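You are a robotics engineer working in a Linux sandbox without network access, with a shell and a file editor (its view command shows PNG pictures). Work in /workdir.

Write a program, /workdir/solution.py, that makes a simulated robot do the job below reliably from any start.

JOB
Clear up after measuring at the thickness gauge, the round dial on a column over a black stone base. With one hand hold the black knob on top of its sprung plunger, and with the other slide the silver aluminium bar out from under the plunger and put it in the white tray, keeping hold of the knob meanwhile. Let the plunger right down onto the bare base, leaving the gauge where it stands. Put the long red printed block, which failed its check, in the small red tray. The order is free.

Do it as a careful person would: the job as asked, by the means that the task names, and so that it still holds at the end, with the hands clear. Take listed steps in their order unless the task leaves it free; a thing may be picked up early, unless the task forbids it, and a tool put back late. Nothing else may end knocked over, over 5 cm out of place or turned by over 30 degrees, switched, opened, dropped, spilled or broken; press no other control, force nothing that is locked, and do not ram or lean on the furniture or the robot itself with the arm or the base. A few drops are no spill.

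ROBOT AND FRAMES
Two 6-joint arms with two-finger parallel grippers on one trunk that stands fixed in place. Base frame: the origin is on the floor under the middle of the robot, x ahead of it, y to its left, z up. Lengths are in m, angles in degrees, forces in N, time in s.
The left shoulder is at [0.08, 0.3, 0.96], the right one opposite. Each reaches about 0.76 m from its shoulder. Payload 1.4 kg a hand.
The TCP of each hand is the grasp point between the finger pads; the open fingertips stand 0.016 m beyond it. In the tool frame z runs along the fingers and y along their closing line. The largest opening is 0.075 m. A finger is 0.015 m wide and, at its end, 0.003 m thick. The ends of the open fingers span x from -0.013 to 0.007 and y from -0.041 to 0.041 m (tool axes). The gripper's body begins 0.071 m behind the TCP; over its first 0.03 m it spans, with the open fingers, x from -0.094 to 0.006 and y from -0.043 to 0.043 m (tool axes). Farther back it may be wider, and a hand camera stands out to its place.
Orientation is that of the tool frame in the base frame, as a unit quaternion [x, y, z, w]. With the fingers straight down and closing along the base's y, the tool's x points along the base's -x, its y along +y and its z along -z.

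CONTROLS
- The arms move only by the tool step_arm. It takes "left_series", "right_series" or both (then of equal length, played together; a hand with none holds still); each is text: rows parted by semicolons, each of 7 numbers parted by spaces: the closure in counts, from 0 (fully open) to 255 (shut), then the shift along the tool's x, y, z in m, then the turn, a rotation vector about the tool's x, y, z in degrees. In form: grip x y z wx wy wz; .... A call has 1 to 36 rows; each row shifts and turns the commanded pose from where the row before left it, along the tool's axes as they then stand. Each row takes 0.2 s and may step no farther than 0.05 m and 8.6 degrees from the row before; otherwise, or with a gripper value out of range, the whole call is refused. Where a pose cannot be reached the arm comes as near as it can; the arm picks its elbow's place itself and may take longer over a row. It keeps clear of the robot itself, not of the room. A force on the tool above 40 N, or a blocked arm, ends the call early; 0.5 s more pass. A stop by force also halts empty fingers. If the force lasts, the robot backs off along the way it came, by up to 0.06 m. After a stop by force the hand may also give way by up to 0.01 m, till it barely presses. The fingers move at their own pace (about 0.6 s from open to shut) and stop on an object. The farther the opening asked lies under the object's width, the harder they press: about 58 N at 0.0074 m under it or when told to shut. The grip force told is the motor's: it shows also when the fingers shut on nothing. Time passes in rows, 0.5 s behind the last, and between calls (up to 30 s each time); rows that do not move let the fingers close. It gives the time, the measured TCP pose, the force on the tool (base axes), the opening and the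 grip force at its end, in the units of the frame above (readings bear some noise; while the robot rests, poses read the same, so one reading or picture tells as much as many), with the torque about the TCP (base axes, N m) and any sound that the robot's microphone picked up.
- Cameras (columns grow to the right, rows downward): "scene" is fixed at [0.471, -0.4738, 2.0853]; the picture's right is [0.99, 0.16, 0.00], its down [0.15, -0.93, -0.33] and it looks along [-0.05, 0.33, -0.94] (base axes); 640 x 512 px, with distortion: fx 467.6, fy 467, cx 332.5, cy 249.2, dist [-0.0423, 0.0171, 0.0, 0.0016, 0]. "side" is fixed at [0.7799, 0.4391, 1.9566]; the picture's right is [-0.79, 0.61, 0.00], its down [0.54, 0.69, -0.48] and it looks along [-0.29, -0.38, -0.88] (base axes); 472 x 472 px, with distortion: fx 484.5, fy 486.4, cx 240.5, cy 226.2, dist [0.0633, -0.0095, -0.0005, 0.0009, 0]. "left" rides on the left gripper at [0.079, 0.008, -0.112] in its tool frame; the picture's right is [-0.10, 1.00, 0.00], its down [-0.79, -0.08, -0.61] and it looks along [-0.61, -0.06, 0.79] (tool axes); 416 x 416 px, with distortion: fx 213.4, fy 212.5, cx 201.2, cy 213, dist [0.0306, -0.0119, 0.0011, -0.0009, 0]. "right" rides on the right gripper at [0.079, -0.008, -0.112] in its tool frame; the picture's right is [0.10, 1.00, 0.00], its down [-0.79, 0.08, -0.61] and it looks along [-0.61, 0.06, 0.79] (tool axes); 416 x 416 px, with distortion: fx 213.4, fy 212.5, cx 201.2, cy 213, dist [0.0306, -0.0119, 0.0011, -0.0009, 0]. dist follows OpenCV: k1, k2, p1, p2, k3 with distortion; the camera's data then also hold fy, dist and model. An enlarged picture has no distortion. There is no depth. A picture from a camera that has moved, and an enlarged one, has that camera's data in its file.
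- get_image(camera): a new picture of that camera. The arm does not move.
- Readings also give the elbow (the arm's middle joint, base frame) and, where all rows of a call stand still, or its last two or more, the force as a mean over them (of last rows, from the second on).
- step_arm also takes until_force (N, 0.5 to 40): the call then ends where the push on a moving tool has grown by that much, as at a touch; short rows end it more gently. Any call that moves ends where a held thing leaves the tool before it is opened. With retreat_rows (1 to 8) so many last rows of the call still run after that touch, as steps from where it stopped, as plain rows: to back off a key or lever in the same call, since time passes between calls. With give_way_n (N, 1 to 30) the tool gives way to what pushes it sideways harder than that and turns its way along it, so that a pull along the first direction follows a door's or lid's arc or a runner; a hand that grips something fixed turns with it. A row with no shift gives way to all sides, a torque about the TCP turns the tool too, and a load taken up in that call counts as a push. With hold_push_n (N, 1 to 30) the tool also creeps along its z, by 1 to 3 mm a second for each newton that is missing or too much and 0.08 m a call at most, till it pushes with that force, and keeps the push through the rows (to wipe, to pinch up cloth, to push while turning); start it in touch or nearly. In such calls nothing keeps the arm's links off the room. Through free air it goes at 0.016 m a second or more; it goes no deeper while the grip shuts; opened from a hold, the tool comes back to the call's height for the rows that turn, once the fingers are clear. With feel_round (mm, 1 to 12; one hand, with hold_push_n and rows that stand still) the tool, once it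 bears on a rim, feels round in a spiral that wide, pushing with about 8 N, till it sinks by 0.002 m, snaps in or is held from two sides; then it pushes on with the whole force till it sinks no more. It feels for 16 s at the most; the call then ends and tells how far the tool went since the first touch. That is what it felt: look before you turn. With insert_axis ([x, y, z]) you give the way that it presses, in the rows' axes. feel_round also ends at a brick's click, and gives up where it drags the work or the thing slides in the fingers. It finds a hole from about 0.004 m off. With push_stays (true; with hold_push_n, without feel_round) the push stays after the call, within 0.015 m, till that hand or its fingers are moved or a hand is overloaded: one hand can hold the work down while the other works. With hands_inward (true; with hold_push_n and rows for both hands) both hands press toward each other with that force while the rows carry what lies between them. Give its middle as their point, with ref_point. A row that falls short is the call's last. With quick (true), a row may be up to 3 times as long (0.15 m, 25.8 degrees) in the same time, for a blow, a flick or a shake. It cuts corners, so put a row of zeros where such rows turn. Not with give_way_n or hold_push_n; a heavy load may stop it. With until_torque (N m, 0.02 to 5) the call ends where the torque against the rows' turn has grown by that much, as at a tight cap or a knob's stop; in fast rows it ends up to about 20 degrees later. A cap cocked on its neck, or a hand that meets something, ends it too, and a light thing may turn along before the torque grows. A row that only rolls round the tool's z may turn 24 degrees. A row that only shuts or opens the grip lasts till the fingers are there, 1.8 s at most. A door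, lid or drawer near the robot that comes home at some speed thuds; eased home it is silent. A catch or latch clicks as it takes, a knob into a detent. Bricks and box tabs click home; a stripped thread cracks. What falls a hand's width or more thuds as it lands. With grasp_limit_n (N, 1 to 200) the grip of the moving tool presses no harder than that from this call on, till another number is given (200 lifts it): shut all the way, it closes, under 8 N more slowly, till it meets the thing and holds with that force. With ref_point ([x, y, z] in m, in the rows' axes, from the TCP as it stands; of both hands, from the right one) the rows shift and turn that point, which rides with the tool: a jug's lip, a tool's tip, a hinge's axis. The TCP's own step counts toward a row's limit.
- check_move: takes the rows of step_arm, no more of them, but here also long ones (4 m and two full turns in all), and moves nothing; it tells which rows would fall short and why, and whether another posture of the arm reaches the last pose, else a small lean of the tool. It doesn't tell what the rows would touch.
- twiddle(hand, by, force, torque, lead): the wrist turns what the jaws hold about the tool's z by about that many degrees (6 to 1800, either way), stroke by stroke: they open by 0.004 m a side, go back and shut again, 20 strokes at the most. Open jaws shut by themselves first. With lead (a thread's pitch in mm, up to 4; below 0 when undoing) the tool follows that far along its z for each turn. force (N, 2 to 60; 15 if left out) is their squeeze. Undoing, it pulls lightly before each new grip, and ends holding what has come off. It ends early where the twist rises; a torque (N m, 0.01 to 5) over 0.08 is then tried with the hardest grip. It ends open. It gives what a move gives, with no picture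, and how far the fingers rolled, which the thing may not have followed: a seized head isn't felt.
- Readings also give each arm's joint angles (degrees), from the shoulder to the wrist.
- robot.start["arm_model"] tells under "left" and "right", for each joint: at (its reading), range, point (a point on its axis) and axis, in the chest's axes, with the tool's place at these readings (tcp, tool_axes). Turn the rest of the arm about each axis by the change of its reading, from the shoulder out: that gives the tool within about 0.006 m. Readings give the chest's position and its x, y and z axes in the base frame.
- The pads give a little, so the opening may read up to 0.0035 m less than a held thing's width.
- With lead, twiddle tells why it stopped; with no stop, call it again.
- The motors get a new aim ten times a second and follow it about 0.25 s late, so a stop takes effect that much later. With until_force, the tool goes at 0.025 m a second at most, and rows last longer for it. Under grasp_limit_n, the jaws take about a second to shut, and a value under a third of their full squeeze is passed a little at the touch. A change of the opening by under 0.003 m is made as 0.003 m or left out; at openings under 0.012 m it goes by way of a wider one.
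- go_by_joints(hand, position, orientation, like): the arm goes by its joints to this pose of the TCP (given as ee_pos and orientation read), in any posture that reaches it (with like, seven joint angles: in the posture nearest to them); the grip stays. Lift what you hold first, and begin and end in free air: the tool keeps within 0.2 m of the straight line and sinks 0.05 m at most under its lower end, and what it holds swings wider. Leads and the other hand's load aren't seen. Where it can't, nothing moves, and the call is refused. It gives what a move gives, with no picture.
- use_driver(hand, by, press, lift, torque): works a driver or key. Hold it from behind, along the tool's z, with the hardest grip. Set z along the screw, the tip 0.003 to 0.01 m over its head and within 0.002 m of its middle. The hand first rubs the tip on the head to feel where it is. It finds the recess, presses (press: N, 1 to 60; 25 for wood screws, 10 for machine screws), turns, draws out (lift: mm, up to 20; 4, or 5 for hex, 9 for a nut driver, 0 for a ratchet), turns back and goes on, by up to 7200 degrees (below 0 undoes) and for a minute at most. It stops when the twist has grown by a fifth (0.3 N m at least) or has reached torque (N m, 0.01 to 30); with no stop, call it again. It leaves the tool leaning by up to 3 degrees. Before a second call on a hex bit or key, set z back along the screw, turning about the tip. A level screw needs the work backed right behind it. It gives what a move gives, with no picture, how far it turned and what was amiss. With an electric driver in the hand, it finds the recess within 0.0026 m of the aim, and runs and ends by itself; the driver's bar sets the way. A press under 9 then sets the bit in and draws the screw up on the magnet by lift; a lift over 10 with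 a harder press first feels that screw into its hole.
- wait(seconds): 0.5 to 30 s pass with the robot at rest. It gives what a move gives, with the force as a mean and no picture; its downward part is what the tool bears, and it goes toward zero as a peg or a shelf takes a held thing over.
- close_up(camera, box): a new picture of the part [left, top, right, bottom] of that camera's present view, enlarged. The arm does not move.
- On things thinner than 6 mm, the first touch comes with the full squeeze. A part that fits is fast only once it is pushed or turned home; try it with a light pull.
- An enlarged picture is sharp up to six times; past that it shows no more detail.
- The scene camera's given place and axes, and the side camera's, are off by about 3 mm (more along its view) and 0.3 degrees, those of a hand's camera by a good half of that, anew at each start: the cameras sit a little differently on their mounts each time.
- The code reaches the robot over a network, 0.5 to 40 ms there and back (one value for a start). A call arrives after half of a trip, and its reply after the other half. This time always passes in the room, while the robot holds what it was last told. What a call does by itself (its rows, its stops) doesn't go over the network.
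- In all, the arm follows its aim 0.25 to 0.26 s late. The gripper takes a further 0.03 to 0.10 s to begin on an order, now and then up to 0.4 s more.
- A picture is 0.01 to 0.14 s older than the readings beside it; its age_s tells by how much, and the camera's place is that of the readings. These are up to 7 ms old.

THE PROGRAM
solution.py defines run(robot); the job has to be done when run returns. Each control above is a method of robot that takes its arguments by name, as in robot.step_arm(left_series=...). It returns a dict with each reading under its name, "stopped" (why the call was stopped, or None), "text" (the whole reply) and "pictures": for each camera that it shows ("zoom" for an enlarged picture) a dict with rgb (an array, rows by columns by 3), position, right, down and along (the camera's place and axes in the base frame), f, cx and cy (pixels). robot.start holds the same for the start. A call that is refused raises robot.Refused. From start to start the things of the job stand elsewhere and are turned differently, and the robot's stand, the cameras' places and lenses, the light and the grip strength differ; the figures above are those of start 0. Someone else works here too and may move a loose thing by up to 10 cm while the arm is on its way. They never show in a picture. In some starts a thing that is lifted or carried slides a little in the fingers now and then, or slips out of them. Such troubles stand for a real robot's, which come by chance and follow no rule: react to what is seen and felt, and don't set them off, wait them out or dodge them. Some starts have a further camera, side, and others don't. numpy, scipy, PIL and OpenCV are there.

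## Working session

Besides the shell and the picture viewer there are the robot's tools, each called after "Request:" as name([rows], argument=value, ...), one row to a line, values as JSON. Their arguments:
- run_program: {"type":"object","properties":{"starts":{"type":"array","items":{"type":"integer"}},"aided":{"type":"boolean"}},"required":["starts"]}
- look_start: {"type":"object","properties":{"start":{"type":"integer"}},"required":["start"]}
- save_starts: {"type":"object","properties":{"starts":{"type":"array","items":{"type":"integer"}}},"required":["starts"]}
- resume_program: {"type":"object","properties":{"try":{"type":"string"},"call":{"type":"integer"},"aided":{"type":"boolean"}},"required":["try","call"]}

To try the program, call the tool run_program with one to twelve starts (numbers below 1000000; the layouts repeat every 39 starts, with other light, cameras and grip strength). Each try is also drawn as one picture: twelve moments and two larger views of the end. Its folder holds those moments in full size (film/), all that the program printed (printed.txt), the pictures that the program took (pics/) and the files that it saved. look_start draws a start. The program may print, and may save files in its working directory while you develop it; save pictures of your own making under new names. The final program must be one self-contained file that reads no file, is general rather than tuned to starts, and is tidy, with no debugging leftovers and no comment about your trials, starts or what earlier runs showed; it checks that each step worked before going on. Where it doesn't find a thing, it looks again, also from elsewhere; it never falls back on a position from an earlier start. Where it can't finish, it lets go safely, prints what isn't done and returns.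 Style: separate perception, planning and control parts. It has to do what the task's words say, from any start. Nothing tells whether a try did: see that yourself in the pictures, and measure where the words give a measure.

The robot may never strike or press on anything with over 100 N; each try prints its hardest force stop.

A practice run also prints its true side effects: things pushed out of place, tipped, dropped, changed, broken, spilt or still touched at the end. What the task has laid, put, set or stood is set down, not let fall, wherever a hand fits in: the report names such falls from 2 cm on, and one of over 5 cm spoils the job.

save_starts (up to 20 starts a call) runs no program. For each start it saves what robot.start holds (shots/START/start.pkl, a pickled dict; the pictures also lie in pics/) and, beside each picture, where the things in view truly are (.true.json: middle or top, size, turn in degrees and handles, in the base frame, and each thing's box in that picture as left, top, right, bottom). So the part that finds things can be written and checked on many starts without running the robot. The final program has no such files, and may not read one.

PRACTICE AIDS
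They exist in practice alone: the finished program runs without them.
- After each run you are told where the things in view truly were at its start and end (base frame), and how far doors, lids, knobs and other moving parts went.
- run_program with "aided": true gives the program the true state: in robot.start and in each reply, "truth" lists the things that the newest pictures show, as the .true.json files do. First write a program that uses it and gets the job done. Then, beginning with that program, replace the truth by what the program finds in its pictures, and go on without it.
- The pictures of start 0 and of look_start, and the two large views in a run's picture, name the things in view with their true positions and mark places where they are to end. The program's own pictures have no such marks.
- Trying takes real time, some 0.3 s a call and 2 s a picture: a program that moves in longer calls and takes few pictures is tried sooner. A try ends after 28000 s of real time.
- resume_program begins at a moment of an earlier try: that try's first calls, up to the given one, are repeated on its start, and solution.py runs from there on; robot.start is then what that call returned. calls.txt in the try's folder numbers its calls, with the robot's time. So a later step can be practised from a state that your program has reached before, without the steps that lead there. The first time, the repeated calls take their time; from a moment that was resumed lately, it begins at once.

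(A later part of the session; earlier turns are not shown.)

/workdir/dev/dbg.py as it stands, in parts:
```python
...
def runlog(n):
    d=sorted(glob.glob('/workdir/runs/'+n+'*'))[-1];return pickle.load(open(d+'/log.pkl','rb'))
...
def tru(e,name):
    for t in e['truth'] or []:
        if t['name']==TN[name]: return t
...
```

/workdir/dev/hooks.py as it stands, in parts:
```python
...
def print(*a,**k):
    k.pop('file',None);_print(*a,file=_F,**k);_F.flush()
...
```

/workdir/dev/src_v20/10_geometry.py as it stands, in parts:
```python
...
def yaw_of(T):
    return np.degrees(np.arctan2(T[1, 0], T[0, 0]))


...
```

View /workdir/view/a.png

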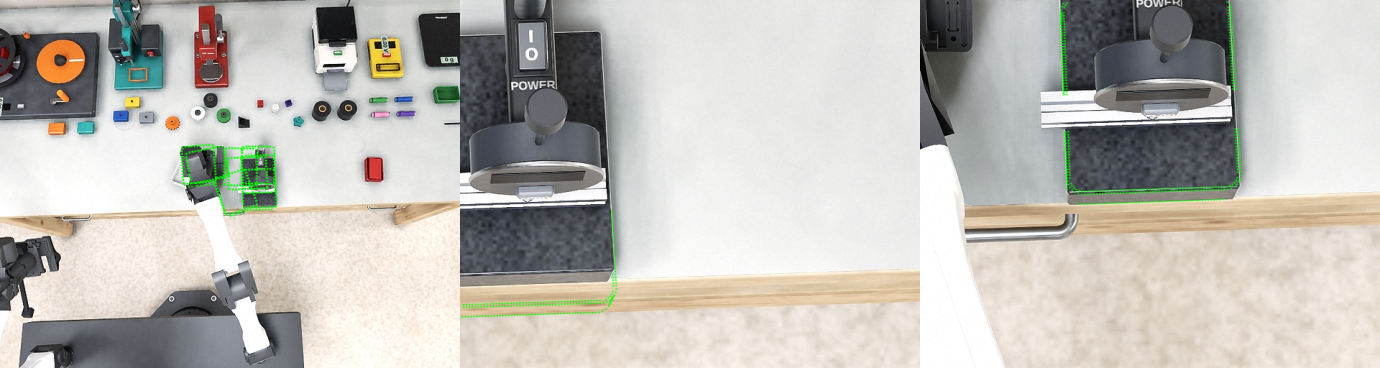

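View /workdir/runs/038_start823/film.png

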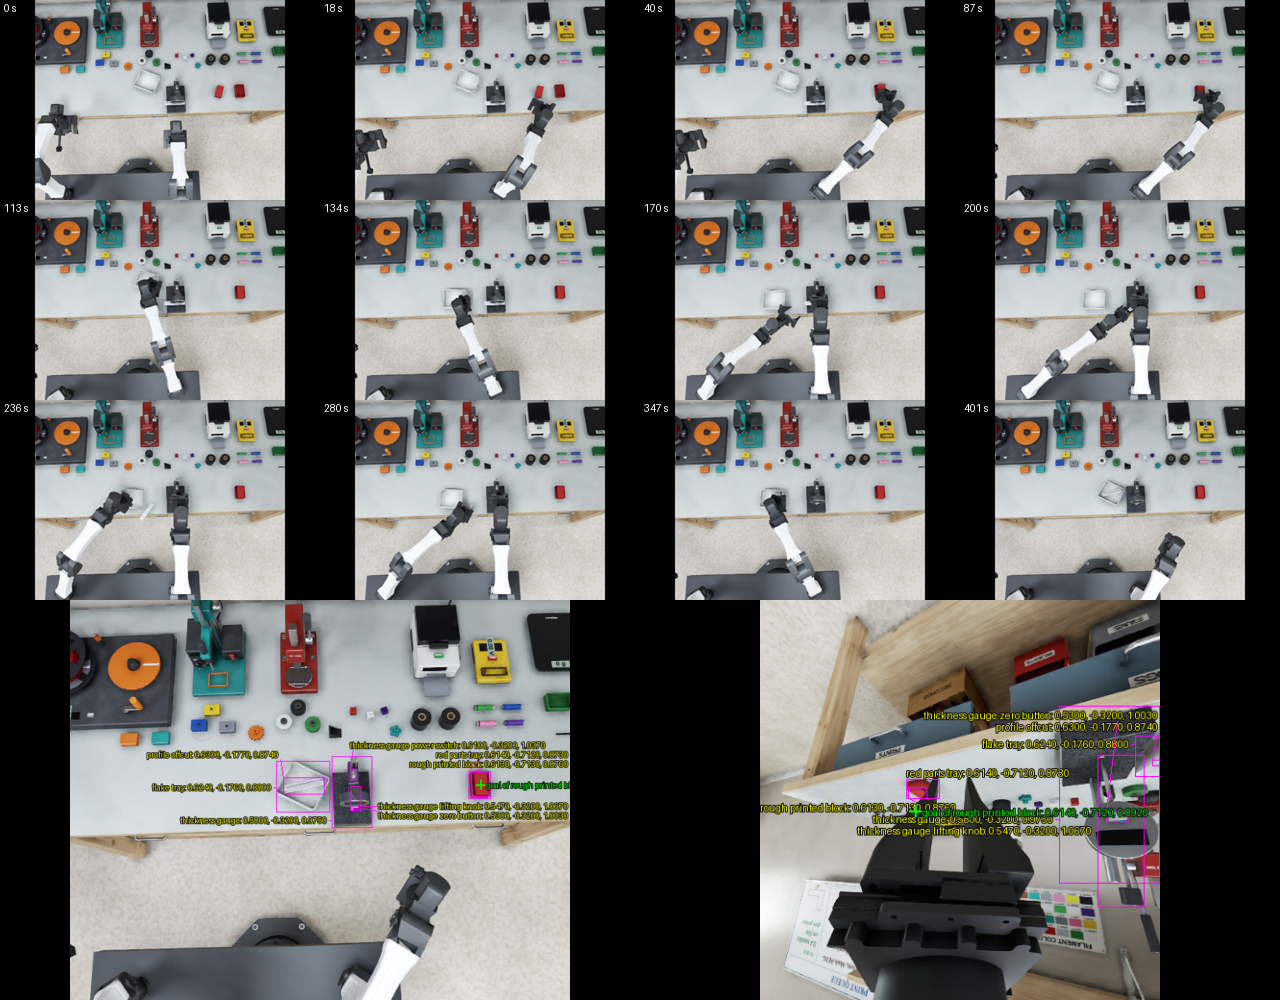

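```bash
cd /workdir/dev; export OMP_NUM_THREADS=1 PYTHONPATH=.:$PYTHONPATH; cat > /tmp/t823.py <<'E'
from dbg import *
L=runlog('038_start823')
for k,e in enumerate(L['fits']):
    if e['end'][0][0]=='white tray':
        t=tru(e,'white tray');T=e['end'][0][1]
        print(k,'%.0f'%e['t'],e['cam'],e['start'][0][1][:3,3],T[:3,3],'%.0f'%yaw_of(T),t and (t['centre'],t['yaw']))
E
python /tmp/t823.py; cat src/45_plans.py
```

```text
4 5 scene [ 0.7001 -0.1556  0.86  ] [ 0.7024 -0.1528  0.8602] 68 ([0.699, -0.152, 0.88], -23.0)
21 55 scene [ 0.7025 -0.1529  0.86  ] [ 0.7026 -0.1528  0.8597] 68 ([0.699, -0.152, 0.88], -23.0)
22 55 side [ 0.7025 -0.1529  0.86  ] [ 0.6975 -0.1583  0.8586] 67 ([0.699, -0.152, 0.88], -23.0)
25 101 right [ 0.7025 -0.1529  0.86  ] [ 0.7043 -0.1533  0.8568] 67 ([0.699, -0.152, 0.88], -23.0)
26 106 right [ 0.7034 -0.1526  0.86  ] [ 0.7037 -0.1535  0.86  ] 67 ([0.699, -0.152, 0.88], -23.0)
27 110 right [ 0.7035 -0.1527  0.86  ] [ 0.7037 -0.1524  0.8608] 67 ([0.699, -0.152, 0.88], -23.0)
28 139 right [ 0.5884 -0.0714  0.86  ] [ 0.5876 -0.0715  0.8594] 89 ([0.586, -0.073, 0.88], -1.0)
43 232 scene [ 0.5883 -0.0717  0.86  ] [ 0.5878 -0.0743  0.8617] 89 ([0.586, -0.073, 0.88], -1.0)
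44 232 side [ 0.5883 -0.0717  0.86  ] [ 0.5837 -0.0788  0.8596] 89 ([0.586, -0.073, 0.88], -1.0)
45 241 left [ 0.5883 -0.0717  0.86  ] [ 0.5916 -0.0535  0.8572] 85 ([0.592, -0.055, 0.88], -6.0)
54 265 scene [ 0.5892 -0.0659  0.86  ] [ 0.5948 -0.0559  0.8602] 85 ([0.592, -0.055, 0.88], -6.0)
55 265 side [ 0.5892 -0.0659  0.86  ] [ 0.5903 -0.0604  0.8598] 85 ([0.592, -0.055, 0.88], -6.0)
57 275 scene [ 0.5892 -0.0659  0.86  ] [ 0.5945 -0.056   0.861 ] 85 ([0.592, -0.055, 0.88], -6.0)
58 275 side [ 0.5892 -0.0659  0.86  ] [ 0.5903 -0.0603  0.86  ] 85 ([0.592, -0.055, 0.88], -6.0)
61 294 left [ 0.5892 -0.0659  0.86  ] [ 0.5944 -0.0605  0.8594] 84 ([0.592, -0.055, 0.88], -6.0)
62 297 left [ 0.5905 -0.0635  0.86  ] [ 0.5905 -0.0638  0.8598] 84 ([0.592, -0.055, 0.88], -6.0)
63 312 left [ 0.5906 -0.0635  0.86  ] [ 0.5899 -0.0641  0.8594] 84 ([0.592, -0.055, 0.88], -6.0)
66 332 scene [ 0.5906 -0.0643  0.86  ] [ 0.5947 -0.056   0.8605] 85 ([0.592, -0.055, 0.88], -6.0)
67 332 side [ 0.5906 -0.0643  0.86  ] [ 0.5903 -0.0605  0.8598] 84 ([0.592, -0.055, 0.88], -6.0)
68 340 right [ 0.5906 -0.0643  0.86  ] [ 0.5926 -0.0528  0.8641] 85 ([0.592, -0.055, 0.88], -6.0)
69 347 right [ 0.5915 -0.0622  0.86  ] [ 0.5934 -0.0642  0.8598] 83 ([0.592, -0.055, 0.88], -6.0)
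70 352 right [ 0.591  -0.0624  0.86  ] [ 0.5918 -0.0626  0.8595] 84 ([0.592, -0.055, 0.88], -6.0)
71 386 right [ 0.7017 -0.1532  0.86  ] [ 0.687  -0.1602  0.8599] 65 ([0.687, -0.154, 0.88], -24.0)
# ======================================================================================
# Planning: where to look from, how to take hold and how to set down
# ======================================================================================

HOVER = 0.009                      # of fingers or load over what they are about to go down beside
GRIP_DEPTH = 0.013                 # of the fingertips under a thing's top
KNOB_LIFT, TRAY_LIFT = 0.012, 0.022
KNOB_REACH = 0.0205                # farthest that the knob's middle may lie beyond the TCP and still be held
HANDY, AWKWARD = 6.4, 8            # costs up to which a way of laying a thing down is planned, and kept
LET_GO, EASE_OFF = 0.005, 0.003    # how much wider than a thing the fingers open in a tray, and in a snug one
SNUG = 0.004                       # play under which a thing goes into a tray nose first
PAD_SPAN = 0.027                   # length over which a slanting finger lies against a thing
PIVOT = 0.075                      # from the pads to the point about which the bar turns when they push its end aside
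WALL_GAP = 0.028                   # opening of the fingers that go down round a wall
SKEWS = (0, -10, 10, -20, 20, -30, 30)         # by which the fingers may meet a thing and turn it
COMFORT = np.array([6, 6, 14, 6, 6, 6])        # degrees of room at which a joint costs 1

# tool: the tool's pose in the thing's frame.
Grasp = collections.namedtuple("Grasp", "tool width opening")
# entry, release: the load's poses in the tray's frame as it passes the rim and as it is let go.
# tolerance: what the hand may miss them by, along its heading and across it.
Berth = collections.namedtuple("Berth", "entry release tolerance snug")


def strain(q):
    """Cost of a posture; it grows toward the ends of the joints' ranges."""
    if joint_room(q) < 2.5:
        return np.inf
    return ((COMFORT / (q - JOINT_LOW)) ** 2 + (COMFORT.min() / (JOINT_HIGH - q)) ** 2).sum()


def strain_over(arm, T, shift):
    """The greatest strain on motors or links in a pose and in that pose shifted."""
    return max(strain(model.joints(place)) for model in (arm, Arm(arm.side)) for place in (T, shifted(T, shift)))


def crowding(gap, least=0.002):
    return (0.004 / gap) ** 2 if gap > least else np.inf


def cheapest(options, extra, floor=0.0):
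    """The best of (cost, option) pairs and its whole cost; extra(option) is the part of the
    cost that is slow to work out, and seldom under the floor."""
    best, least = None, np.inf
    for cost, option in sorted(options, key=lambda pair: pair[0]):
        if cost + floor >= least:
            break
        cost += extra(option)
        if cost < least:
            best, least = option, cost
    return best, least


def pinch(rotation, place, tips):
    """The tool with its pads over a place and its lowest fingertip at the given height."""
    lowest = (finger_points(FINGER[:2], 0, 1) @ rotation[2]).min()
    return pose(rotation, (*(place - rotation[:2] @ PAD), tips - lowest))


def viewpoint(arm, point, heading, pitch, space):
    """A posture with the fingers pointing at a point from a safe distance, about as given."""
    straight = (arm.heading_to(point) - heading + 180) % 360 - 180
    options = []
    distances = (0.08, 0.1, 0.13, 0.16, 0.2)
    for back, share, steepness in itertools.product(distances, np.linspace(0, 1, 6), (0, -10, 10, -20)):
        rotation = tool_rotation(heading + share * straight, pitch + share * (50 - pitch) + steepness)
        T = pose(rotation, point - back * rotation[:, 2])
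        options.append((strain_over(arm, T, 0.01 * Z) + 20 * back + share + abs(steepness) / 30, arm.joints(T)))
    hand = hand_spheres(OPEN)
    return cheapest(options, lambda q: crowding(space.clearance(arm, q, hand), 0.035))[0]


def gripped(thing, T, grasp):
    """A thing in the tool frame, once the fingers at T have shut on it and squared it up."""
    load = inverse(T) @ thing.pose
    across = load[:3, np.abs(load[1, :2]).argmax()]
    squaring = Rotation.align_vectors([Y], [across * np.sign(across[1])])[0].as_rotvec()
    load = swivel(PAD, 1, np.degrees(squaring)) @ load
    return thing.at(shifted(load, -apply(load @ grasp.tool, PAD)[1] * Y))


def skewed(tool, width, skew, room):
    """A grasp that meets a thing askew by some degrees, with some room beside the fingers."""
    span = width / np.cos(np.radians(skew)) + PAD_SPAN * abs(np.tan(np.radians(skew)))
    return Grasp(swivel(apply(tool, PAD), skew) @ tool, width, min(span + room, OPEN))


def holds(thing, leaning=False):
    """Tool poses and widths for pinching a lying thing from above, at its middle or toward its
    nearer end. At the farthest reach the fingers take it by the very edge. Of a leaning thing
    they may take the farther end, and less of its height."""
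    for heading, pitch in itertools.product((0, 90, 180, 270), range(30, 125, 5)):
        along, across = np.abs(thing.size[:2] @ turn(Z, heading)[:2, :2])
        offsets = [0, 0.27 * along] if along > across and (pitch < 60 or leaning) else [0]
        offsets += [-0.27 * along] if leaning else [along / 2 - 0.007] if pitch < 40 else []
        for offset, depth in itertools.product(offsets, (GRIP_DEPTH, 0.008)[:1 + leaning]) if across < OPEN else ():
            place = -offset * turn(Z, heading)[:2, 0]
            yield pinch(tool_rotation(heading, pitch), place, thing.size[2] - depth), across


def off_centre(thing, tool):
    """Cost of holding a thing away from its middle; it leaps where little of the pads is on it."""
    offset = np.abs(apply(tool, PAD)[:2])
    return 20 * offset.sum() + 5 * ((thing.size[:2] / 2 - offset).min() < 0.009)


def approach(arm, thing, tool, width, space, skews=SKEWS):
    """The best grasp that leads to a hold, and its cost. That favours a square grasp with room
    beside the fingers, a steep hand and the thing's middle."""
    options = []
    for skew in skews if width < OPEN - 0.02 else (0,):
        for room in (0.026,) if skew else (0.012, 0.026):
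            grasp = skewed(tool, width, skew, room)
            options.append((strain_over(arm, thing.pose @ grasp.tool, 0.04 * Z) + (skew / 15) ** 2
                            + 0.008 / (grasp.opening - width), grasp))

    def crowded(grasp):
        stages = [(0, grasp.opening)]
        stages += [] if thing.level else [(0.035, grasp.opening), (0, (grasp.opening + width) / 2), (0, width)]
        return crowding(min(space.clearance(arm, arm.joints(shifted(thing.pose @ grasp.tool, rise * Z)),
                                            hand_spheres(opening, 0.005, 0.004)) for rise, opening in stages))

    best, cost = cheapest(options, crowded)
    return best, cost + ((heading_and_pitch(tool)[1] - 65) / 45) ** 2 + off_centre(thing, tool)


def beds(kind, tray):
    """The ways in which a thing lies in the middle of a tray with play all round: (yaw, play)."""
    yaws = np.arange(0, 360, 3)
    plays = np.array([(tray.size[:2] / 2 - TRAY_WALL - np.abs(turn(Z, yaw)[:2, :2]) @ kind.size[:2] / 2).min()
                      for yaw in yaws])
    return [(yaw, play) for yaw, play in zip(yaws, plays) if play > 0.62 * plays.max()]


def berths(load, tray):
    """Ways to lower the load, whose pose is that in the tool frame, to the floor of a tray. A snug
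    fit is entered nose first and on a slant, so that the nose finds the wall."""
    by_ends = abs(load.pose[1, 0]) > 0.7
    for yaw, play in beds(load, tray):
        if play > SNUG:
            tilts, slant, tolerance = range(-20, 21, 5), 0, (min(play / 3, 0.003),) * 2
        elif by_ends:
            tilts, slant, tolerance = (0,), 0, (0.002, play / 3)
        else:
            tilts, slant, tolerance = (-12, 12), 1, (0.0017, 0.0013)
        for tilt in tilts:
            lying = load.at(pose(turn(Z, yaw) @ turn(Y, tilt)))
            nose = slant * np.sign(tilt) * turn(Z, yaw)[:, 0]
            centred = shifted(lying.pose, (*-lying.middle[:2], -lying.corners()[:, 2].min()))
            yield Berth(shifted(centred, tray.size[2] * Z - 0.0025 * nose),
                        shifted(centred, TRAY_FLOOR * Z + 0.007 * nose), tolerance, play <= SNUG)


def placement(arm, load, width, tray, space, near=None):
    """The best berth in which the load is let go as low as the fingers can follow, and its cost."""
    to_tool, options = inverse(load.pose), []
    for berth in berths(load, tray):
        T = tray.pose @ berth.release @ to_tool
        way_in = difference(T, tray.pose @ berth.entry @ to_tool)[0] + 2 * HOVER * Z
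        fall = load.at(berth.release).middle[2] - TRAY_FLOOR - load.size[2] / 2
        cost = (strain_over(arm, T, way_in) + fall / 0.008 + (0.0008 / min(berth.tolerance)) ** 2
                + (min(heading_and_pitch(T)[1] - 55, 0) / 30) ** 2)
        options.append((cost + (0 if near is None else apart(T, near)[1] / 15), berth))
    hand = hand_spheres(width + LET_GO, 0.003, 0.005)

    def rise(berth):
        spheres = carried(tray.pose @ berth.release @ to_tool, hand)
        return next((height for height in np.arange(0, 0.017, 0.001)
                     if space.gaps(spheres + (0, 0, height, 0)).min() > 0.0025), np.inf)

    def extra(berth):
        if space.link_gap(arm.link_spheres(arm.joints(tray.pose @ berth.release @ to_tool))) < 0.005:
            return np.inf
        height = rise(berth)
        tail = load.at(berth.release).corners()[:, 2].max() - load.size[2] + height
        return height / 0.008 + (max(tail - tray.size[2] + 0.002, 0) / 0.002 if berth.snug else 0)

    best, cost = cheapest(options, extra)
    return best and best._replace(release=shifted(best.release, rise(best) * Z)), cost


def free_spots(thing, space, origin):
    """Poses on the bench near the origin that keep a thing apart from all others."""
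    beside = apply(inverse(space.bench), origin)[1]
    for x, y in itertools.product((0.06, 0.09, 0.13), beside + np.linspace(-0.25, 0.25, 11)):
        spot = space.bench @ pose(place=(x, y, 0))
        if all(other.distance(spot[None, :3, 3])[0] > thing.size[0] / 2 + 0.02 for other in space.things):
            yield from (spot @ pose(turn(Z, yaw)) for yaw in range(0, 360, 15))


def stopover(arm, load, tray, space, origin):
    """The tool's pose for setting its load down on the bench, near the origin, and its cost. If
    there is a tray, the load has to lie so that it can be taken anew in a way that serves for that."""
    suited = [(tool, width) for tool, width in (holds(load) if tray else ())
              if placement(arm, load.at(inverse(tool)), width, tray, space)[1] < HANDY]
    if tray and not suited:
        return None, np.inf
    hand = hand_spheres(OPEN, padding=0.004)
    leanings = {tilt: load.at(pose()).tipped(Y, tilt).pose @ inverse(load.pose) for tilt in (0, -8, 8, -16, 16)}
    options = [(strain_over(arm, spot @ tool, 0.03 * Z) + 4 * np.linalg.norm(spot[:2, 3] - origin[:2]) + abs(tilt) / 4,
                (spot, spot @ tool)) for spot in free_spots(load, space, origin) for tilt, tool in leanings.items()]

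    def extra(option):
        spot, T = option
        if space.clearance(arm, arm.joints(T), hand) < 0.003:
            return np.inf
        return min((approach(arm, load.at(spot), *hold, space, (0,))[1] for hold in suited), default=0)

    best, cost = cheapest(options, extra, 2.5)
    return best and best[1], cost


def grasps(arm, thing, space):
    """All ways of taking a lying thing: their cost, the grasp, and the thing in the tool frame."""
    for tool, width in holds(thing, not thing.level):
        grasp, cost = approach(arm, thing, tool, width, space)
        if grasp:
            yield cost, grasp, thing.at(inverse(tool))


def choose_grasp(arm, thing, tray, space, near=None):
    """The best grasp that also serves to lay the thing in the tray; failing that, the best one
    that serves for a stopover; or None."""
    options = [(cost + (0 if near is None else apart(thing.pose @ grasp.tool, near)[1] / 15), (grasp, load))
               for cost, grasp, load in grasps(arm, thing, space)]

    def direct(option):
        cost = placement(arm, option[1], option[0].width, tray, space)[1]
        return cost if cost < HANDY else np.inf

    best, least = cheapest(options, direct)
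    for cost, (grasp, load) in sorted(options, key=lambda pair: pair[0])[:3]:
        if least > cost + AWKWARD and stopover(arm, load, tray, space, thing.middle)[1] < np.inf:
            return grasp
    return best and best[0]


def knob_pose(arm, plunger, rotation):
    """The pose of the tool, turned as given, for holding the knob, and its cost. It stays as far
    short of the knob as the arm needs for working the plunger; at worst the links are stretched out."""
    knob = apply(plunger.pose, KNOB_HEIGHT * Z)
    options = [(short / 0.004 + (short / 0.008) ** 4, pose(rotation, knob - rotation @ (PAD / 2 + short * Z)))
               for short in np.arange(0, KNOB_REACH + 0.01, 0.001)]

    def effort(T):
        places = [shifted(T, rise * Z) for rise in (-BAR.size[2], 0, KNOB_LIFT)]
        motors, links = (max(strain(model.joints(place)) for place in places) for model in (arm, Arm(arm.side)))
        return max(motors, min(links, AWKWARD))

    return cheapest(options, effort)


def knob_grasp(arm, plunger, space):
    """The best pose of the tool for holding the knob, and its cost. At the farthest reach the
    hand points upward and takes the knob with the fingertips."""
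    options, hand = [], hand_spheres(OPEN)
    for swing, pitch in [*itertools.product((0, -15, 15, -30, 30), (15, 5, 25, -5)), (0, -21)]:
        T, cost = knob_pose(arm, plunger, tool_rotation(arm.heading_to(plunger.middle) + swing, pitch))
        options.append((cost + abs(swing) / 60 + abs(pitch - 15) / 60, T))
    return cheapest(options, lambda T: crowding(space.clearance(arm, arm.joints(T), hand) / 4))


def last_rest(bar, gauge, way):
    """The shift that draws the bar this way as far as the gauge's base still bears it, or None
    if it is about there."""
    bounds = gauge.size[:2] / 2 - 0.012
    wanted = apply(inverse(gauge.pose), bar.middle + 0.1 * way)
    shift = apply(gauge.pose, (*np.clip(wanted[:2], -bounds, bounds), wanted[2])) - bar.middle
    return shift if np.linalg.norm(shift) > 0.012 else None


def swept(arm, bar, T):
    """The tool's pose and the bar, once open fingers that meet its end askew have swung aside and
    turned it into line with them."""
    along = bar.pose[:3, 0] * np.sign(bar.pose[:3, 0] @ T[:3, 2])
    pivot, aside = apply(T, PAD) + PIVOT * along, PIVOT * along @ T[:3, 1]
    if abs(aside) < 0.01:
        return T, bar
    T = swivel(arm.root, np.degrees(aside / np.linalg.norm(pivot - arm.root))) @ T
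    return T, bar.at(swivel(pivot, -np.degrees(np.arcsin(along @ T[:3, 1]))) @ bar.pose)


def end_grasp(arm, bar, gauge, space):
    """A grasp of the bar from its nearer end, and its cost. Where the arm cannot line up with the
    bar, it is askew. The grasp that is kept for the tray is as far in as there is room for."""
    end = np.sign((arm.root - bar.middle) @ bar.pose[:3, 0])
    heading = 90 + 90 * end
    swing = np.clip((arm.heading_to(bar.middle) - yaw_of(bar.pose) - heading + 180) % 360 - 180, -42, 42)
    care = 1.0 if (bar.middle - gauge.middle) @ bar.pose[:3, 0] * end > 0.025 else 0.3
    options, insets = [], np.arange(0.012, 0.05, 0.004)
    for pitch, inset, share in itertools.product(range(8, 52, 2), insets, (0, 0.4, 0.7, 0.85, 1)):
        tool = pinch(tool_rotation(heading, pitch), np.array([end * (bar.size[0] / 2 - inset), 0]), 0.005)
        grasp = skewed(tool, bar.size[1], share * swing, 0.02)
        T = bar.pose @ grasp.tool
        poise = 25 * (0.05 - inset) + min((pitch - 39) ** 2 / 64, abs(pitch - 39) / 8)
        options.append((strain_over(arm, T, 0.05 * np.cross(Z, T[:3, 1])) + 8 * share + care * poise, grasp))

    def extra(grasp):
        T, hand = bar.pose @ grasp.tool, hand_spheres(grasp.opening, 0.005)
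        beside = (hand[:, 3] == 0) & (apply(grasp.tool, hand[:, :3])[:, 2] < bar.size[2])
        gaps = [space.gaps(carried(backed(place, way), hand[~beside])).min()
                for place in (T, swept(arm, bar, T)[0]) for way in (0, 0.03, 0.06)]
        return 4 * crowding(min(gaps)) + crowding(space.clearance(arm, arm.joints(T), hand)) / 10

    return cheapest(options, extra)


def extraction(arm, bar, gauge, space):
    """The cost of taking the bar off the gauge, its last grasp, and the bar in the tool frame."""
    total = 0.0
    for _ in range(2):
        grasp, cost = end_grasp(arm, bar, gauge, space)
        if grasp is None:
            return np.inf, None, None
        T, bar = swept(arm, bar, bar.pose @ grasp.tool)
        load, total = gripped(bar, T, grasp), total + cost
        shift = last_rest(load.at(T @ load.pose), gauge, np.cross(Z, T[:3, 1]))
        if shift is None:
            break
        bar = load.at(shifted(T, shift) @ load.pose)
    return total, grasp, load


# ======================================================================================
# Planning: bringing a tray within reach
# ======================================================================================

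def in_place(T, home):
    """Whether a tray has gone so little from its place that it may be left there."""
    distance, angle = apart(T, home)
    return distance < 0.042 and angle < 25


def tray_gaps(tray, space):
    """How far a tray is from the bench's front edge, and from each other thing."""
    points = apply(tray.pose, along_outline(*tray.size[:2] / 2, 0.005, 0.01, 0.01)[:, :3])
    from_edge = apply(inverse(space.bench), points)[:, 0]
    return np.min([from_edge, *(thing.distance(points) for thing in space.things)], axis=1)


def slides_freely(tray, goal, space):
    """Whether a tray stays on the bench and apart from other things on its way to the goal."""
    space = Space([thing for thing in space.things if not is_over(thing, tray)], space.bench)
    least = np.minimum(tray_gaps(tray, space), 0.01) - 0.001
    stops = [tray.at(between(tray.pose, goal, share)) for share in np.linspace(0, 1, 9)]
    return all((tray_gaps(stop, space) > least).all() for stop in stops)


def needs_lifting(tray, goal, space):
    """Whether a tray has far to go, and something is in its way."""
    return apart(tray.pose, goal)[0] > 0.17 and not slides_freely(tray, goal, space)


def wall_holds(tray, firm):
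    """Tool poses for pinching a wall of a tray from above, some way in from its nearer end, with
    their costs. A firm hold is a deep one."""
    bites = [(0.036, 0.012)] + ([] if firm else [(0.024, 0.007), (0.028, 0.007)])
    for heading, side in itertools.product((0, 90, 180, 270), (-1, 1)):
        rotation = turn(Z, heading)[:2, :2]
        along, across = np.abs(tray.size[:2] @ rotation) / 2
        for pitch, (inset, depth) in itertools.product((27, 30, *range(33, 90, 6)), bites):
            place = rotation @ (inset - along, side * (across - TRAY_WALL / 2))
            tool = pinch(tool_rotation(heading, pitch), place, tray.size[2] - depth)
            yield 0.014 / depth + ((pitch - 65) / 45) ** 2, tool


def wall_grasp(arm, tray, goal, space):
    """The best grasp of a wall for moving a tray to the goal, and its cost."""
    options, hand, crowded = [], hand_spheres(WALL_GAP, 0.003, 0.003), space.including(tray)
    for cost, tool in wall_holds(tray, needs_lifting(tray, goal, space)):
        cost += strain_over(arm, goal @ tool, 0.03 * Z)
        for skew in (0, -15, 15, -30, 30) if cost < np.inf else ():
            first = swivel(apply(tool, PAD), skew) @ tool
            options.append((cost + strain_over(arm, tray.pose @ first, 0.03 * Z) + (skew / 25) ** 2, (first, tool)))

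    def extra(option):
        first, last = arm.joints(tray.pose @ option[0]), arm.joints(goal @ option[1])
        return crowding(crowded.clearance(arm, first, hand)) + crowding(space.clearance(arm, last, hand))

    best, cost = cheapest(options, extra)
    return best and Grasp(best[0], TRAY_WALL, WALL_GAP), cost


def near_places(arm, tray, home, space):
    """Poses near its home to which a tray can be slid toward an arm, with their costs."""
    for distance, bearing, spin in itertools.product((0.02, 0.035, 0.08, 0.11, 0.14), (0, -25, 25), range(-44, 45, 11)):
        way = -turn(Z, arm.heading_to(home[:3, 3]) + bearing)[:, 0]
        T = shifted(swivel(home[:3, 3], spin) @ home, distance * way)
        if slides_freely(tray, T, space):
            yield 3 * distance + abs(spin) / 200 + 3 * (not in_place(T, home)), T


def home_places(arm, tray, home, space):
    """The home of a tray and poses that are well within its place, with their costs."""
    yield 0, home
    for cost, T in near_places(arm, tray.at(home), home, space):
        if in_place(between(home, T, 2), home):
            yield 2 + cost, T


def far_places(arm, tray, home, space):
    """Free poses on the bench, all round an arm, to which a tray can be carried, with their costs."""
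    inward = -turn(Z, arm.heading_to(home[:3, 3]))[:, 0]
    for swing, distance in itertools.product(range(-60, 61, 5), np.arange(0.1, 0.31, 0.04)):
        moved = tray.at(swivel(arm.root, swing) @ shifted(home, distance * inward))
        depth = apply(inverse(space.bench), moved.corners())[:, 0].max()
        if tray_gaps(moved, space).min() > 0.03 and depth < WORK_STRIP - 0.02:
            yield 3 * apart(moved.pose, home)[0], moved.pose


def serving(places, arm, tray, home, loads, space):
    """Adds to the cost of each place for a tray that of laying one of the loads, as grasps() gives
    them, in it there. A tray that its load fills has to stay in place: it could not be moved back."""
    snug = beds(loads[0][2], tray)[0][1] < SNUG
    for cost, T in places(arm, tray, home, space):
        if in_place(T, home) or not snug:
            there = space.including(tray.at(T))
            laying = [(taking, placement(arm, load, grasp.width, tray.at(T), there)[1])
                      for taking, grasp, load in loads]
            yield cost + min((sum(pair) for pair in laying if pair[1] < HANDY), default=np.inf), T
```

```bash
cd /workdir/dev; cat src/15_arm.py src/40_paths.py src/50_control.py; tail -12 ../runs/038_start823/calls.txt
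```

```text
# ======================================================================================
# Geometry: the arms
# ======================================================================================

JOINT_LOW = np.array([-148, -88, 15, -88, 2, -118.0])          # the elbow's: just short of straight
JOINT_HIGH = np.array([173, 118, 175, 88, 178, 118.0])
UPPER_ARM, FOREARM, WRIST = np.array([0, 0, 0.264]), np.array([0.245, 0, 0.06]), np.array([0.074, 0, 0])
SHOULDER_OFFSET = 0.02
WRIST_TO_TCP = np.array([0.044, 0, 0.1663])
LEVEL_TOOL = np.array([[0, 0, 1.0], [0, 1, 0], [-1, 0, 0]])    # fingers ahead, camera below
OPEN = 0.075
PAD = np.array([-0.002, 0, 0.008])                             # middle of the fingers' ends

# A finger's outline in the tool frame: x, z and its thickness there.
FINGER = 0.001 * np.array([(-9, 16, 3), (6, 16, 3), (7, 0, 5.5), (8, -10, 8), (9, -25, 15), (12, -42, 18),
                           (10, -70, 20), (-40, -70, 20), (-90, -70, 12), (-88, -55, 10), (-64, -45, 9),
                           (-44, -31, 7), (-31, -18, 5), (-16, 6, 4)])
# The rest of the hand as spheres in the tool frame: x, y, z and radius.
PALM = 0.001 * np.array([(x, y, -82, 12) for x in (-83, -50, -17) for y in (-40, -14, 14, 40)]
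                        + [(-44, 0, z, 32) for z in (-112, -138, -166)] + [(-86, 0, -105, 17)])
CAMERA_STALK = 0.001 * np.array([(x, 0, -123, 12) for x in (0, 20, 40, 60)]
                                + [(90, y, -123, 16) for y in (-9, 9)])
# The open fingers as a hand's camera sees them.
SILHOUETTE = 0.001 * np.array([(4.9, 52, -25.6), (5.6, 45, -10.5), (5.7, 40.1, 15.8), (5.3, 37.7, 15.6),
                               (-5, 37.6, 15.6), (-15.9, 37.8, 4.4), (-32.7, 38.4, -18.1)])
FINGERS = Thing("fingers", "black", (0, 0, 0), [Wire(SILHOUETTE * (1, side, 1)) for side in (-1, 1)])


def tool_rotation(heading, pitch, roll=0.0):
    """Fingers pointing along a compass heading, pitched down from the level, and rolled."""
    return turn(Z, heading) @ turn(Y, pitch) @ turn(X, roll) @ LEVEL_TOOL


def heading_and_pitch(T):
    """Of a tool whose fingers close along a level line."""
    ahead = np.cross(T[:3, 1], Z)
    return np.degrees([np.arctan2(ahead[1], ahead[0]), np.arctan2(-T[2, 2], T[:3, 2] @ ahead)])


def backed(T, distance):
    """A pose of such a tool moved level, against its heading."""
    return shifted(T, distance * np.cross(Z, T[:3, 1]))


def finger_points(outline, opening, side):
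    """The inner and outer face of one finger in the tool frame."""
    x, z, thickness = outline.T
    return np.vstack([np.stack([x, side * (opening / 2 + out * thickness), z], 1) for out in (0, 1)])


def as_spheres(points):
    return np.pad(points, ((0, 0), (0, 1)))


def hand_spheres(opening, spacing=0.009, padding=0.0):
    """The hand in the tool frame; the padding goes round all of it but the fingers."""
    rim = np.vstack([np.linspace(a, b, int(np.hypot(*(b - a)[:2]) / spacing) + 1, endpoint=False)
                     for a, b in zip(FINGER, np.roll(FINGER, -1, 0))])
    fingers = np.vstack([finger_points(rim, opening, side) for side in (-1, 1)])
    return np.vstack([as_spheres(fingers), np.vstack([PALM, CAMERA_STALK]) + (0, 0, 0, padding)])


def carried(T, spheres):
    return np.hstack([apply(T, spheres[:, :3]), spheres[:, 3:]])


class Arm:
    """Kinematics of one arm; joint angles are the six moving ones as read, in degrees. Its
    errors are the six joints' offsets, a shift of the whole arm and a turn of the tool."""

    def __init__(self, side, errors=np.zeros(12)):
        self.side, self.errors = side, errors
        self.mirror = -1 if side == "left" else 1
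        self.root = np.array([0.06, -0.3 * self.mirror, 0.96]) + errors[6:9]
        self.skew = turn(errors[9:], 1)

    def links(self, q):
        """Shoulder, elbow, the wrist's two joints, the wrist motor's axis, and the tool's pose."""
        q = q + self.errors[:6]
        R = turn(Z, self.mirror * q[0])
        shoulder = self.root + SHOULDER_OFFSET * R[:, 0]
        elbow = shoulder + R @ turn(Y, q[1]) @ UPPER_ARM
        bend = elbow + R @ turn(Y, q[1] + q[2] - 90) @ FOREARM
        R = R @ turn(Y, q[1] + q[2] + q[3] - 90)
        wrist = bend + R @ WRIST
        tool = R @ turn(Z, self.mirror * (90 - q[4])) @ turn(X, self.mirror * q[5]) @ LEVEL_TOOL
        return shoulder, elbow, bend, wrist, R[:, 2], pose(tool @ self.skew, wrist + tool @ WRIST_TO_TCP)

    def tool(self, q):
        return self.links(q)[-1]

    def joints(self, T):
        """The joint angles for a pose of the tool; where the arm is too short, the elbow's is out of range."""
        tool = T[:3, :3] @ self.skew.T
        wrist = T[:3, 3] - tool @ WRIST_TO_TCP - self.root
        heading = np.degrees(np.arctan2(wrist[1], wrist[0]))
        N = turn(Z, -heading) @ tool @ LEVEL_TOOL.T
        pitch, swing = np.arctan2(-N[2, 0], N[0, 0]), np.arcsin(np.clip(N[1, 0], -1, 1))
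        out = np.hypot(*wrist[:2]) - SHOULDER_OFFSET - WRIST[0] * np.cos(pitch)
        up = wrist[2] + WRIST[0] * np.sin(pitch)
        a, b = np.linalg.norm(UPPER_ARM), np.linalg.norm(FOREARM)
        cosine = (out * out + up * up - a * a - b * b) / (2 * a * b)
        fold = np.arccos(np.clip(cosine, -1, 1)) - max(cosine - 1, 0)
        lean = np.arctan2(out, up) - np.arctan2(b * np.sin(fold), a + b * np.cos(fold))
        elbow = fold + np.arctan2(FOREARM[2], FOREARM[0])
        q = np.degrees([0, lean, elbow, pitch - lean - elbow + np.pi / 2, np.pi / 2 - self.mirror * swing,
                        self.mirror * np.arctan2(-N[1, 2], N[1, 1])])
        q[0] = self.mirror * heading
        return q - self.errors[:6]

    def link_angles(self, q):
        """The angles at which the links truly stand while the motors read q."""
        return Arm(self.side).joints(self.tool(q))

    def nudged(self, q, goal, weights, steps):
        """Joint angles near q that bring the tool closer to a goal. The weights rate what it
        misses the goal by, the steps are changes of the joints that count as much."""
        def miss(angles):
            return weights @ np.concatenate(difference(self.tool(angles), goal))

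        now = miss(q)
        slopes = np.array([(now - miss(q + 0.1 * step)) / 0.1 for step in np.diag(steps)]).T
        return q + steps * np.linalg.solve(slopes.T @ slopes + np.eye(6), slopes.T @ now)

    def heading_to(self, point):
        return np.degrees(np.arctan2(*(point - self.root)[1::-1]))

    def link_spheres(self, q):
        """Spheres round the arm from the shoulder to the wrist."""
        shoulder, elbow, bend, wrist, motor, _ = self.links(q)
        centres = np.vstack([np.linspace(shoulder, elbow, 6), np.linspace(elbow, bend, 7)[1:],
                             (bend + wrist) / 2, wrist + 0.056 * motor])
        return np.hstack([centres, np.array([[0.045] * 4 + [0.055] * 4 + [0.042] * 4 + [0.042, 0.04]]).T])

    def spheres(self, q, hand):
        """Spheres round the whole arm; hand holds those of the hand, in the tool frame."""
        return np.vstack([carried(self.tool(q), hand), self.link_spheres(q)])


def joint_room(q):
    """Degrees left to the nearest end of a joint's range."""
    return -np.inf if q is None else min((q - JOINT_LOW).min(), (JOINT_HIGH - q).min())


# ======================================================================================
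# Planning: free space and paths
# ======================================================================================

REST = np.array([0, -15, 110, 55, 90, 0.0])
LINK_MARGIN = 0.012                # by which the links, which no camera watches, may be nearer to a thing than thought
# In the frame of the bench's front edge: the bench, and the room behind the strip that is worked
# on, which is left to small parts and to machines.
WORK_STRIP = 0.29
FURNITURE = Thing("furniture", None, (3, 3, 0), [Box((0, 1), (-1.2, 1.2), (-BENCH, 0))])
BACK_OF_BENCH = Thing("back of the bench", None, (3, 3, 0), [
    Box((WORK_STRIP, 1), (-1.2, 1.2), (0, 0.045)), Box((0.4, 1), (-1.2, 1.2), (0, 0.5))])


class Space:
    """What an arm has to keep clear of: the bench, things, and the other arm. The pose of the
    bench's front edge may still be unknown."""

    def __init__(self, things, bench, other=None):
        self.things, self.bench = things, bench
        self.fixed = [] if bench is None else [FURNITURE.at(bench), BACK_OF_BENCH.at(bench)]
        self.other = None if other is None else other[other[:, 3] > 0]

    def including(self, thing):
        return Space(self.things + [thing], self.bench, self.other)

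    def gaps(self, spheres, margin=0.0):
        """How far each sphere is from anything; from the things on the bench, less a margin."""
        centres, radii = spheres[:, :3], spheres[:, 3]
        gaps = np.min([thing.distance(centres) for thing in self.fixed] or [centres[:, 2] - BENCH], axis=0)
        for thing in self.things:
            near = np.linalg.norm(centres - thing.middle, axis=1) < np.linalg.norm(thing.size) / 2 + 0.1
            if near.any():
                gaps[near] = np.minimum(gaps[near], thing.distance(centres[near]) - margin)
        if self.other is not None:
            spans = np.linalg.norm(centres[:, None] - self.other[:, :3], axis=2) - self.other[:, 3]
            gaps = np.minimum(gaps, spans.min(1))
        return gaps - radii

    def link_gap(self, links):
        return self.gaps(links[3:], LINK_MARGIN).min()

    def clearance(self, arm, q, hand):
        """The least distance of the arm from anything, its own upper links included."""
        own, links = np.split(arm.spheres(q, hand), [len(hand)])
        spans = np.linalg.norm(own[:, None, :3] - links[:11, :3], axis=2) - links[:11, 3] - own[:, 3:]
        return min(self.gaps(own).min(), self.link_gap(links), spans.min() + 0.03)


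def at_rest(swing):
    """The arm drawn back, with its first joint at this angle."""
    return REST + (swing, 0, 0, 0, 0, 0)


def passable(arm, ends, hand, space, margin):
    """A test for the postures on a way: they keep the margin, or less where they are near an
    end that itself lies closer to things."""
    gaps = [(arm.tool(q), space.clearance(arm, q, hand)) for q in ends]

    def allowed(q):
        if joint_room(q) < min(1.5, *map(joint_room, ends)):
            return False
        T = arm.tool(q)
        least = min(margin, *(0.7 * gap - 0.001 + 0.12 * apart(T, end)[0] for end, gap in gaps))
        return space.clearance(arm, q, hand) >= least

    return allowed


def find_path(arm, start, goal, hand, space, margin):
    """Corner points of a free path in joint space, or None."""
    allowed = passable(arm, (start, goal), hand, space, margin)

    def free(a, b):
        count = int(np.abs((b - a) * (1, 1, 1, 0.6, 0.5, 0.3)).max() / 1.5) + 2
        shares = np.linspace(0, 1, count + 1)[1:-1]
        return all(allowed(a + (b - a) * share) for share in shares[np.argsort(np.abs(shares - 0.5))])

    def length(*corners):
        return sum(np.linalg.norm((b - a) * (1, 1, 1, 0.5, 0.4, 0.25)) for a, b in zip(corners, corners[1:]))

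    if free(start, goal):
        return [start, goal]
    random = np.random.default_rng(0)
    vias = [REST]
    for _ in range(400):
        share = np.clip(random.uniform(-0.3, 1.3), 0, 1)
        scatter = random.standard_normal(6) * (15, 20, 20, 20, 15, 15) * random.random()
        vias.append(np.clip(start + (goal - start) * share + scatter, JOINT_LOW + 4, JOINT_HIGH - 4))
    first, last = [], []
    for via in sorted(filter(allowed, vias), key=lambda via: length(start, via, goal))[:120]:
        onward, back = free(via, goal), free(start, via)
        if onward and back:
            return [start, via, goal]
        first += [via] * back
        last += [via] * onward
    for a, b in sorted(itertools.product(first, last), key=lambda pair: length(start, *pair, goal))[:80]:
        if free(a, b):
            return [start, a, b, goal]
    return None


def any_path(arm, start, goal, hand, space):
    """A free path, if need be a narrow one or one on which the arm is first drawn back; or None."""
    for stops in ((start, goal), (start, at_rest(start[0]), at_rest(goal[0]), goal)):
        legs = [find_path(arm, a, b, hand, space, 0.03) or find_path(arm, a, b, hand, space, 0.012)
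                for a, b in zip(stops, stops[1:])]
        if all(legs):
            return [start] + [q for leg in legs for q in leg[1:]]
    return None


def low_path(arm, start, goal, hand, space, margin=0.012):
    """A path on which the TCP goes straight, arching no higher than it has to, or None."""
    allowed = passable(arm, (start, goal), hand, space, margin)
    a, b = arm.tool(start)[:3, 3], arm.tool(goal)[:3, 3]
    shares = np.linspace(0, 1, int(np.abs(goal - start).max() / 2) + 8)[1:-1]
    for arch in (0, 0.01, 0.02, 0.035, 0.06):
        path = [arm.joints(pose(arm.tool(start + (goal - start) * share)[:3, :3],
                                a + (b - a) * share + arch * np.sin(np.pi * share) ** 0.6 * Z)) for share in shares]
        if all(map(allowed, path)):
            return [start, *path, goal]
    return None


def level_path(arm, start, goal, hand, space):
    """A path on which the tool keeps its slant: aside, in toward the shoulder, round, and likewise
    out again; or None."""
    allowed = passable(arm, (start, goal), hand, space, 0.025)

    def leg(q, other, reach):
        for swing in np.sign(q[0] - other[0]) * np.arange(0, 21, 4):
            aside = q + (swing, -2, 0, 2, 0, 0)
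            T = arm.tool(aside)
            out = (T[:3, 3] - arm.root) * (1, 1, 0)
            inward = straight_path(arm, aside, shifted(T, min(reach / np.linalg.norm(out) - 1, 0) * out + 0.03 * Z), 24)
            path = inward and [*np.linspace(q, aside, 12, endpoint=False), *inward]
            if path and all(map(allowed, path)):
                return path
        return None

    for reach in np.arange(0.42, 0.2, -0.02):
        first, last = leg(start, goal, reach), leg(goal, start, reach)
        if first and last and all(map(allowed, np.linspace(first[-1], last[-1], 40))):
            return first + last[::-1]
    return None


def straight_path(arm, start, goal, steps=8):
    """A path on which the tool goes straight to a pose, or None."""
    first = arm.tool(start)
    path = [arm.joints(between(first, goal, share)) for share in np.linspace(0, 1, steps + 1)[1:]]
    return [start, *path] if min(map(joint_room, path)) > min(0, joint_room(start) - 1) else None


def way_out(arm, start, hand, space):
    """A short path that leads from among the things, upward if nothing is in the way."""
    T = arm.tool(start)
    back = np.cross(Z, T[:3, 1])

    def room(path):
        return sum(min(space.clearance(arm, q, hand), 0.015) for q in path)

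    shifts = (0.035 * Z, 0.035 * Z + 0.012 * back, -0.05 * T[:3, 2], 0.05 * back + 0.005 * Z)
    paths = [straight_path(arm, start, shifted(T, shift)) for shift in shifts]
    swings = ((0, -4, 0, 0, 0, 0), (-5, -1, 0, 0, 0, 0), (5, -1, 0, 0, 0, 0), (0, -11, 17, -6, 0, 0))
    paths += [list(np.linspace(start, start + swing, 9)) for swing in swings]
    return max(filter(None, paths), key=room)


def eased(arm, path, pace):
    """Postures along a path, at most pace (m) apart at the tool, starting and ending softly."""
    fine = np.vstack([np.linspace(a, b, int(np.abs(b - a).max() / 3) + 1, endpoint=False)
                      for a, b in zip(path, path[1:])] + [path[-1]])
    poses = [arm.tool(q) for q in fine]
    spans = np.array(list(itertools.starmap(apart, zip(poses, poses[1:])))) / (pace, 170 * pace)
    spans = np.maximum(spans.max(1), np.abs(np.diff(fine, axis=0)).max(1) / (250 * pace))
    effort = np.concatenate([[0], np.cumsum(spans + 1e-6)])
    for count in itertools.count(1):
        speed = np.minimum(np.minimum(np.arange(count) + 1, count - np.arange(count)) / 3, 1)
        if speed.sum() >= effort[-1]:
            marks = np.cumsum(speed) / speed.sum() * effort[-1]
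            return np.array([np.interp(marks, effort, angles) for angles in fine.T]).T


# ======================================================================================
# Control: moving the arms and working the fingers
# ======================================================================================

ROWS_PER_CALL = 36
TRAVEL, CARRY, SLOW = 0.04, 0.025, 0.01                        # paces, in m a row
CREEP = 0.006                                                  # m between two readings
FRICTION_LAG = np.array([0.1, 0.55, 0.25, 0.2, 0.15, 0.15])    # degrees that a joint trails by
MOST_SAG = 3.0                                                 # degrees; bounds the push when blocked
FINE_STEPS = np.array([0.5, 0.2, 0.4, 0.6, 0.6, 0.6])          # the shoulder sticks: spare it
OFFSET_PACE = 0.8                                              # degrees a row; see Hand.paced
READING_WEIGHTS = np.diag([1 / 0.0001] * 3 + [1 / 0.07] * 3)


class Setback(Exception):
    """A step did not work out."""


class OutOfReach(Setback):
    """A thing cannot be got into its tray where that stands."""


def strictness(T, along, across, up, angle=1.5):
    """Weights for missing a pose, from what may be missed along the hand's heading, along its
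    closing line and upward (m), and in angle (degrees)."""
    axes = np.array([np.cross(T[:3, 1], Z) / along, T[:3, 1] / across, Z / up])
    return np.block([[axes, np.zeros((3, 3))], [np.zeros((3, 3)), np.eye(3) / angle]])


class Hand:
    """One arm with its gripper. Poses are true ones, as far as the calibration knows them."""

    def __init__(self, rig, side):
        self.rig, self.side = rig, side
        self.nominal = Arm(side)
        self.read()
        self.first_pose = self.read_pose
        self.calibration = Calibration(side, self.joints)
        self.closure, self.load = 0, None                      # load: a thing, in the tool frame
        self.restart()

    def read(self):
        readings = self.rig.readings
        rotation = Rotation.from_quat(readings[self.side + "_orientation"]).as_matrix()
        self.read_pose = pose(rotation, readings[self.side + "_ee_pos"])
        rounded = np.delete(readings[self.side + "_joint angles"], 2)
        self.joints = self.nominal.nudged(rounded, self.read_pose, READING_WEIGHTS, np.full(6, 0.1))
        self.opening = readings[self.side + "_grip_width"]

    def restart(self):
        """Takes the place where the arm stands for the one that it was told."""
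        self.aim, self.order, self.sag, self.way = self.read_pose, self.joints, np.zeros(6), np.zeros(6)

    @property
    def arm(self):
        return self.calibration.arm

    @property
    def pose(self):
        return self.arm.tool(self.joints)

    @property
    def held(self):
        return self.load.at(self.pose @ self.load.pose)

    def shape(self):
        """Spheres round the hand and its load, in the tool frame."""
        spheres = hand_spheres(self.opening)
        return np.vstack([spheres, as_spheres(self.load.edges(Z, 0.008)[0])]) if self.load else spheres

    def spheres(self):
        return self.arm.spheres(self.joints, self.shape())

    def send(self, aims, **options):
        rows = []
        for aim in aims:
            step, self.aim = inverse(self.aim) @ aim, aim
            spin = np.degrees(Rotation.from_matrix(step[:3, :3]).as_rotvec())
            rows.append("%d %.5f %.5f %.5f %.3f %.3f %.3f" % (self.closure, *step[:3, 3], *spin))
        for first in range(0, len(rows), ROWS_PER_CALL):
            series = {self.side + "_series": ";".join(rows[first:first + ROWS_PER_CALL])}
            stopped = self.rig.step(**series, **options)
            if stopped:
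                self.restart()
                raise Setback(f"the {self.side} arm was stopped: {stopped}")

    def paced(self, postures):
        """Puts in further postures where the offsets between links and motors change quickly, as
        they do near a stretched elbow: they follow slowly, and till then the tool is astray."""
        postures = [self.joints, *postures]
        changes = np.abs(np.diff([self.arm.link_angles(q) - q for q in postures], axis=0)).max(1)
        return np.vstack([np.linspace(a, b, int(change / OFFSET_PACE) + 2)[1:]
                          for a, b, change in zip(postures, postures[1:], changes)])

    def follow(self, postures):
        """Goes through postures. Each joint is told to go farther than it is meant to, by its
        friction and by what it has been seen to sag."""
        orders, last = [], self.joints
        for q in self.paced(postures):
            turning = np.abs(q - last) > 0.1
            self.way, last = np.where(turning, np.sign(q - last), self.way), np.where(turning, q, last)
            orders.append(np.clip(q + self.sag + FRICTION_LAG * self.way, JOINT_LOW, JOINT_HIGH))
        orders, self.order = [(self.order + orders[0]) / 2] + orders, orders[-1]
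        self.send([self.nominal.tool(order) for order in orders])
        seen = self.order - self.joints - FRICTION_LAG * self.way
        self.sag = np.clip(self.sag + 0.7 * (seen - self.sag), -MOST_SAG, MOST_SAG)

    def move(self, path, pace):
        if path is None:
            raise Setback(f"the {self.side} arm has no free way")
        self.follow(eased(self.arm, path, pace))

    def glide(self, goal, pace=SLOW):
        self.move(straight_path(self.arm, self.joints, goal), pace)

    def miss(self, goal, weights):
        return np.abs(weights @ np.concatenate(difference(self.pose, goal))).max()

    def settle(self, goal, weights, tries=8):
        """Corrects the pose in small steps until it is within the weights of the goal."""
        for _ in range(tries):
            if self.miss(goal, weights) <= 1:
                break
            self.follow([self.arm.nudged(self.joints, goal, weights, FINE_STEPS)])

    def creep(self, goal, weights, tries=4):
        """Goes straight to a goal in short steps, each of which makes up for the last one's miss."""
        distance, angle = apart(self.pose, goal)
        path = straight_path(self.arm, self.joints, goal, round(max(distance / CREEP, angle / 3, 1)))
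        if path is None:
            raise Setback(f"the {self.side} arm does not reach that far")
        for last, q in zip(path, path[1:]):
            self.follow([self.arm.nudged(self.joints + q - last, self.arm.tool(q), weights, FINE_STEPS)])
        self.settle(goal, weights, tries)

    def relax(self, sag):
        """Stops pushing on what blocks the arm, given the sag that it had while it was free."""
        self.sag = sag
        self.follow([self.joints])

    def open(self, opening=OPEN):
        self.closure, self.load = int(round(255 * (1 - min(opening / OPEN, 1)))), None
        self.send([self.aim] * 2)

    def shut(self, force):
        self.closure = 255
        self.send([self.aim] * 3, grasp_limit_n=force)

    def grips(self, width, slack=0.004):
        return self.closure == 255 and -0.005 < self.opening - width < slack


class Rig:
    """The robot with its latest readings."""

    def __init__(self, robot):
        self.robot, self.readings = robot, robot.start
        self.hands = {side: Hand(self, side) for side in ("left", "right")}

    def other(self, hand):
        return self.hands["left" if hand.side == "right" else "right"]

    def note(self, readings):
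        self.readings = readings
        for hand in self.hands.values():
            hand.read()

    def wait(self, seconds):
        self.note(self.robot.wait(seconds=seconds))

    def step(self, **arguments):
        """Calls step_arm; gives why it was stopped, if it was."""
        try:
            self.note(self.robot.step_arm(**arguments))
        except self.robot.Refused as refusal:
            return str(refusal)
        return self.readings["stopped"]


290 379.6 s step_arm
291 380.5 s step_arm
292 381.4 s step_arm
293 382.5 s step_arm
294 383.4 s step_arm
295 384.3 s step_arm
296 386.2 s step_arm
297 386.3 s close_up
298 389.1 s step_arm
299 398.5 s step_arm
300 399.5 s step_arm
301 400.6 s step_arm
```

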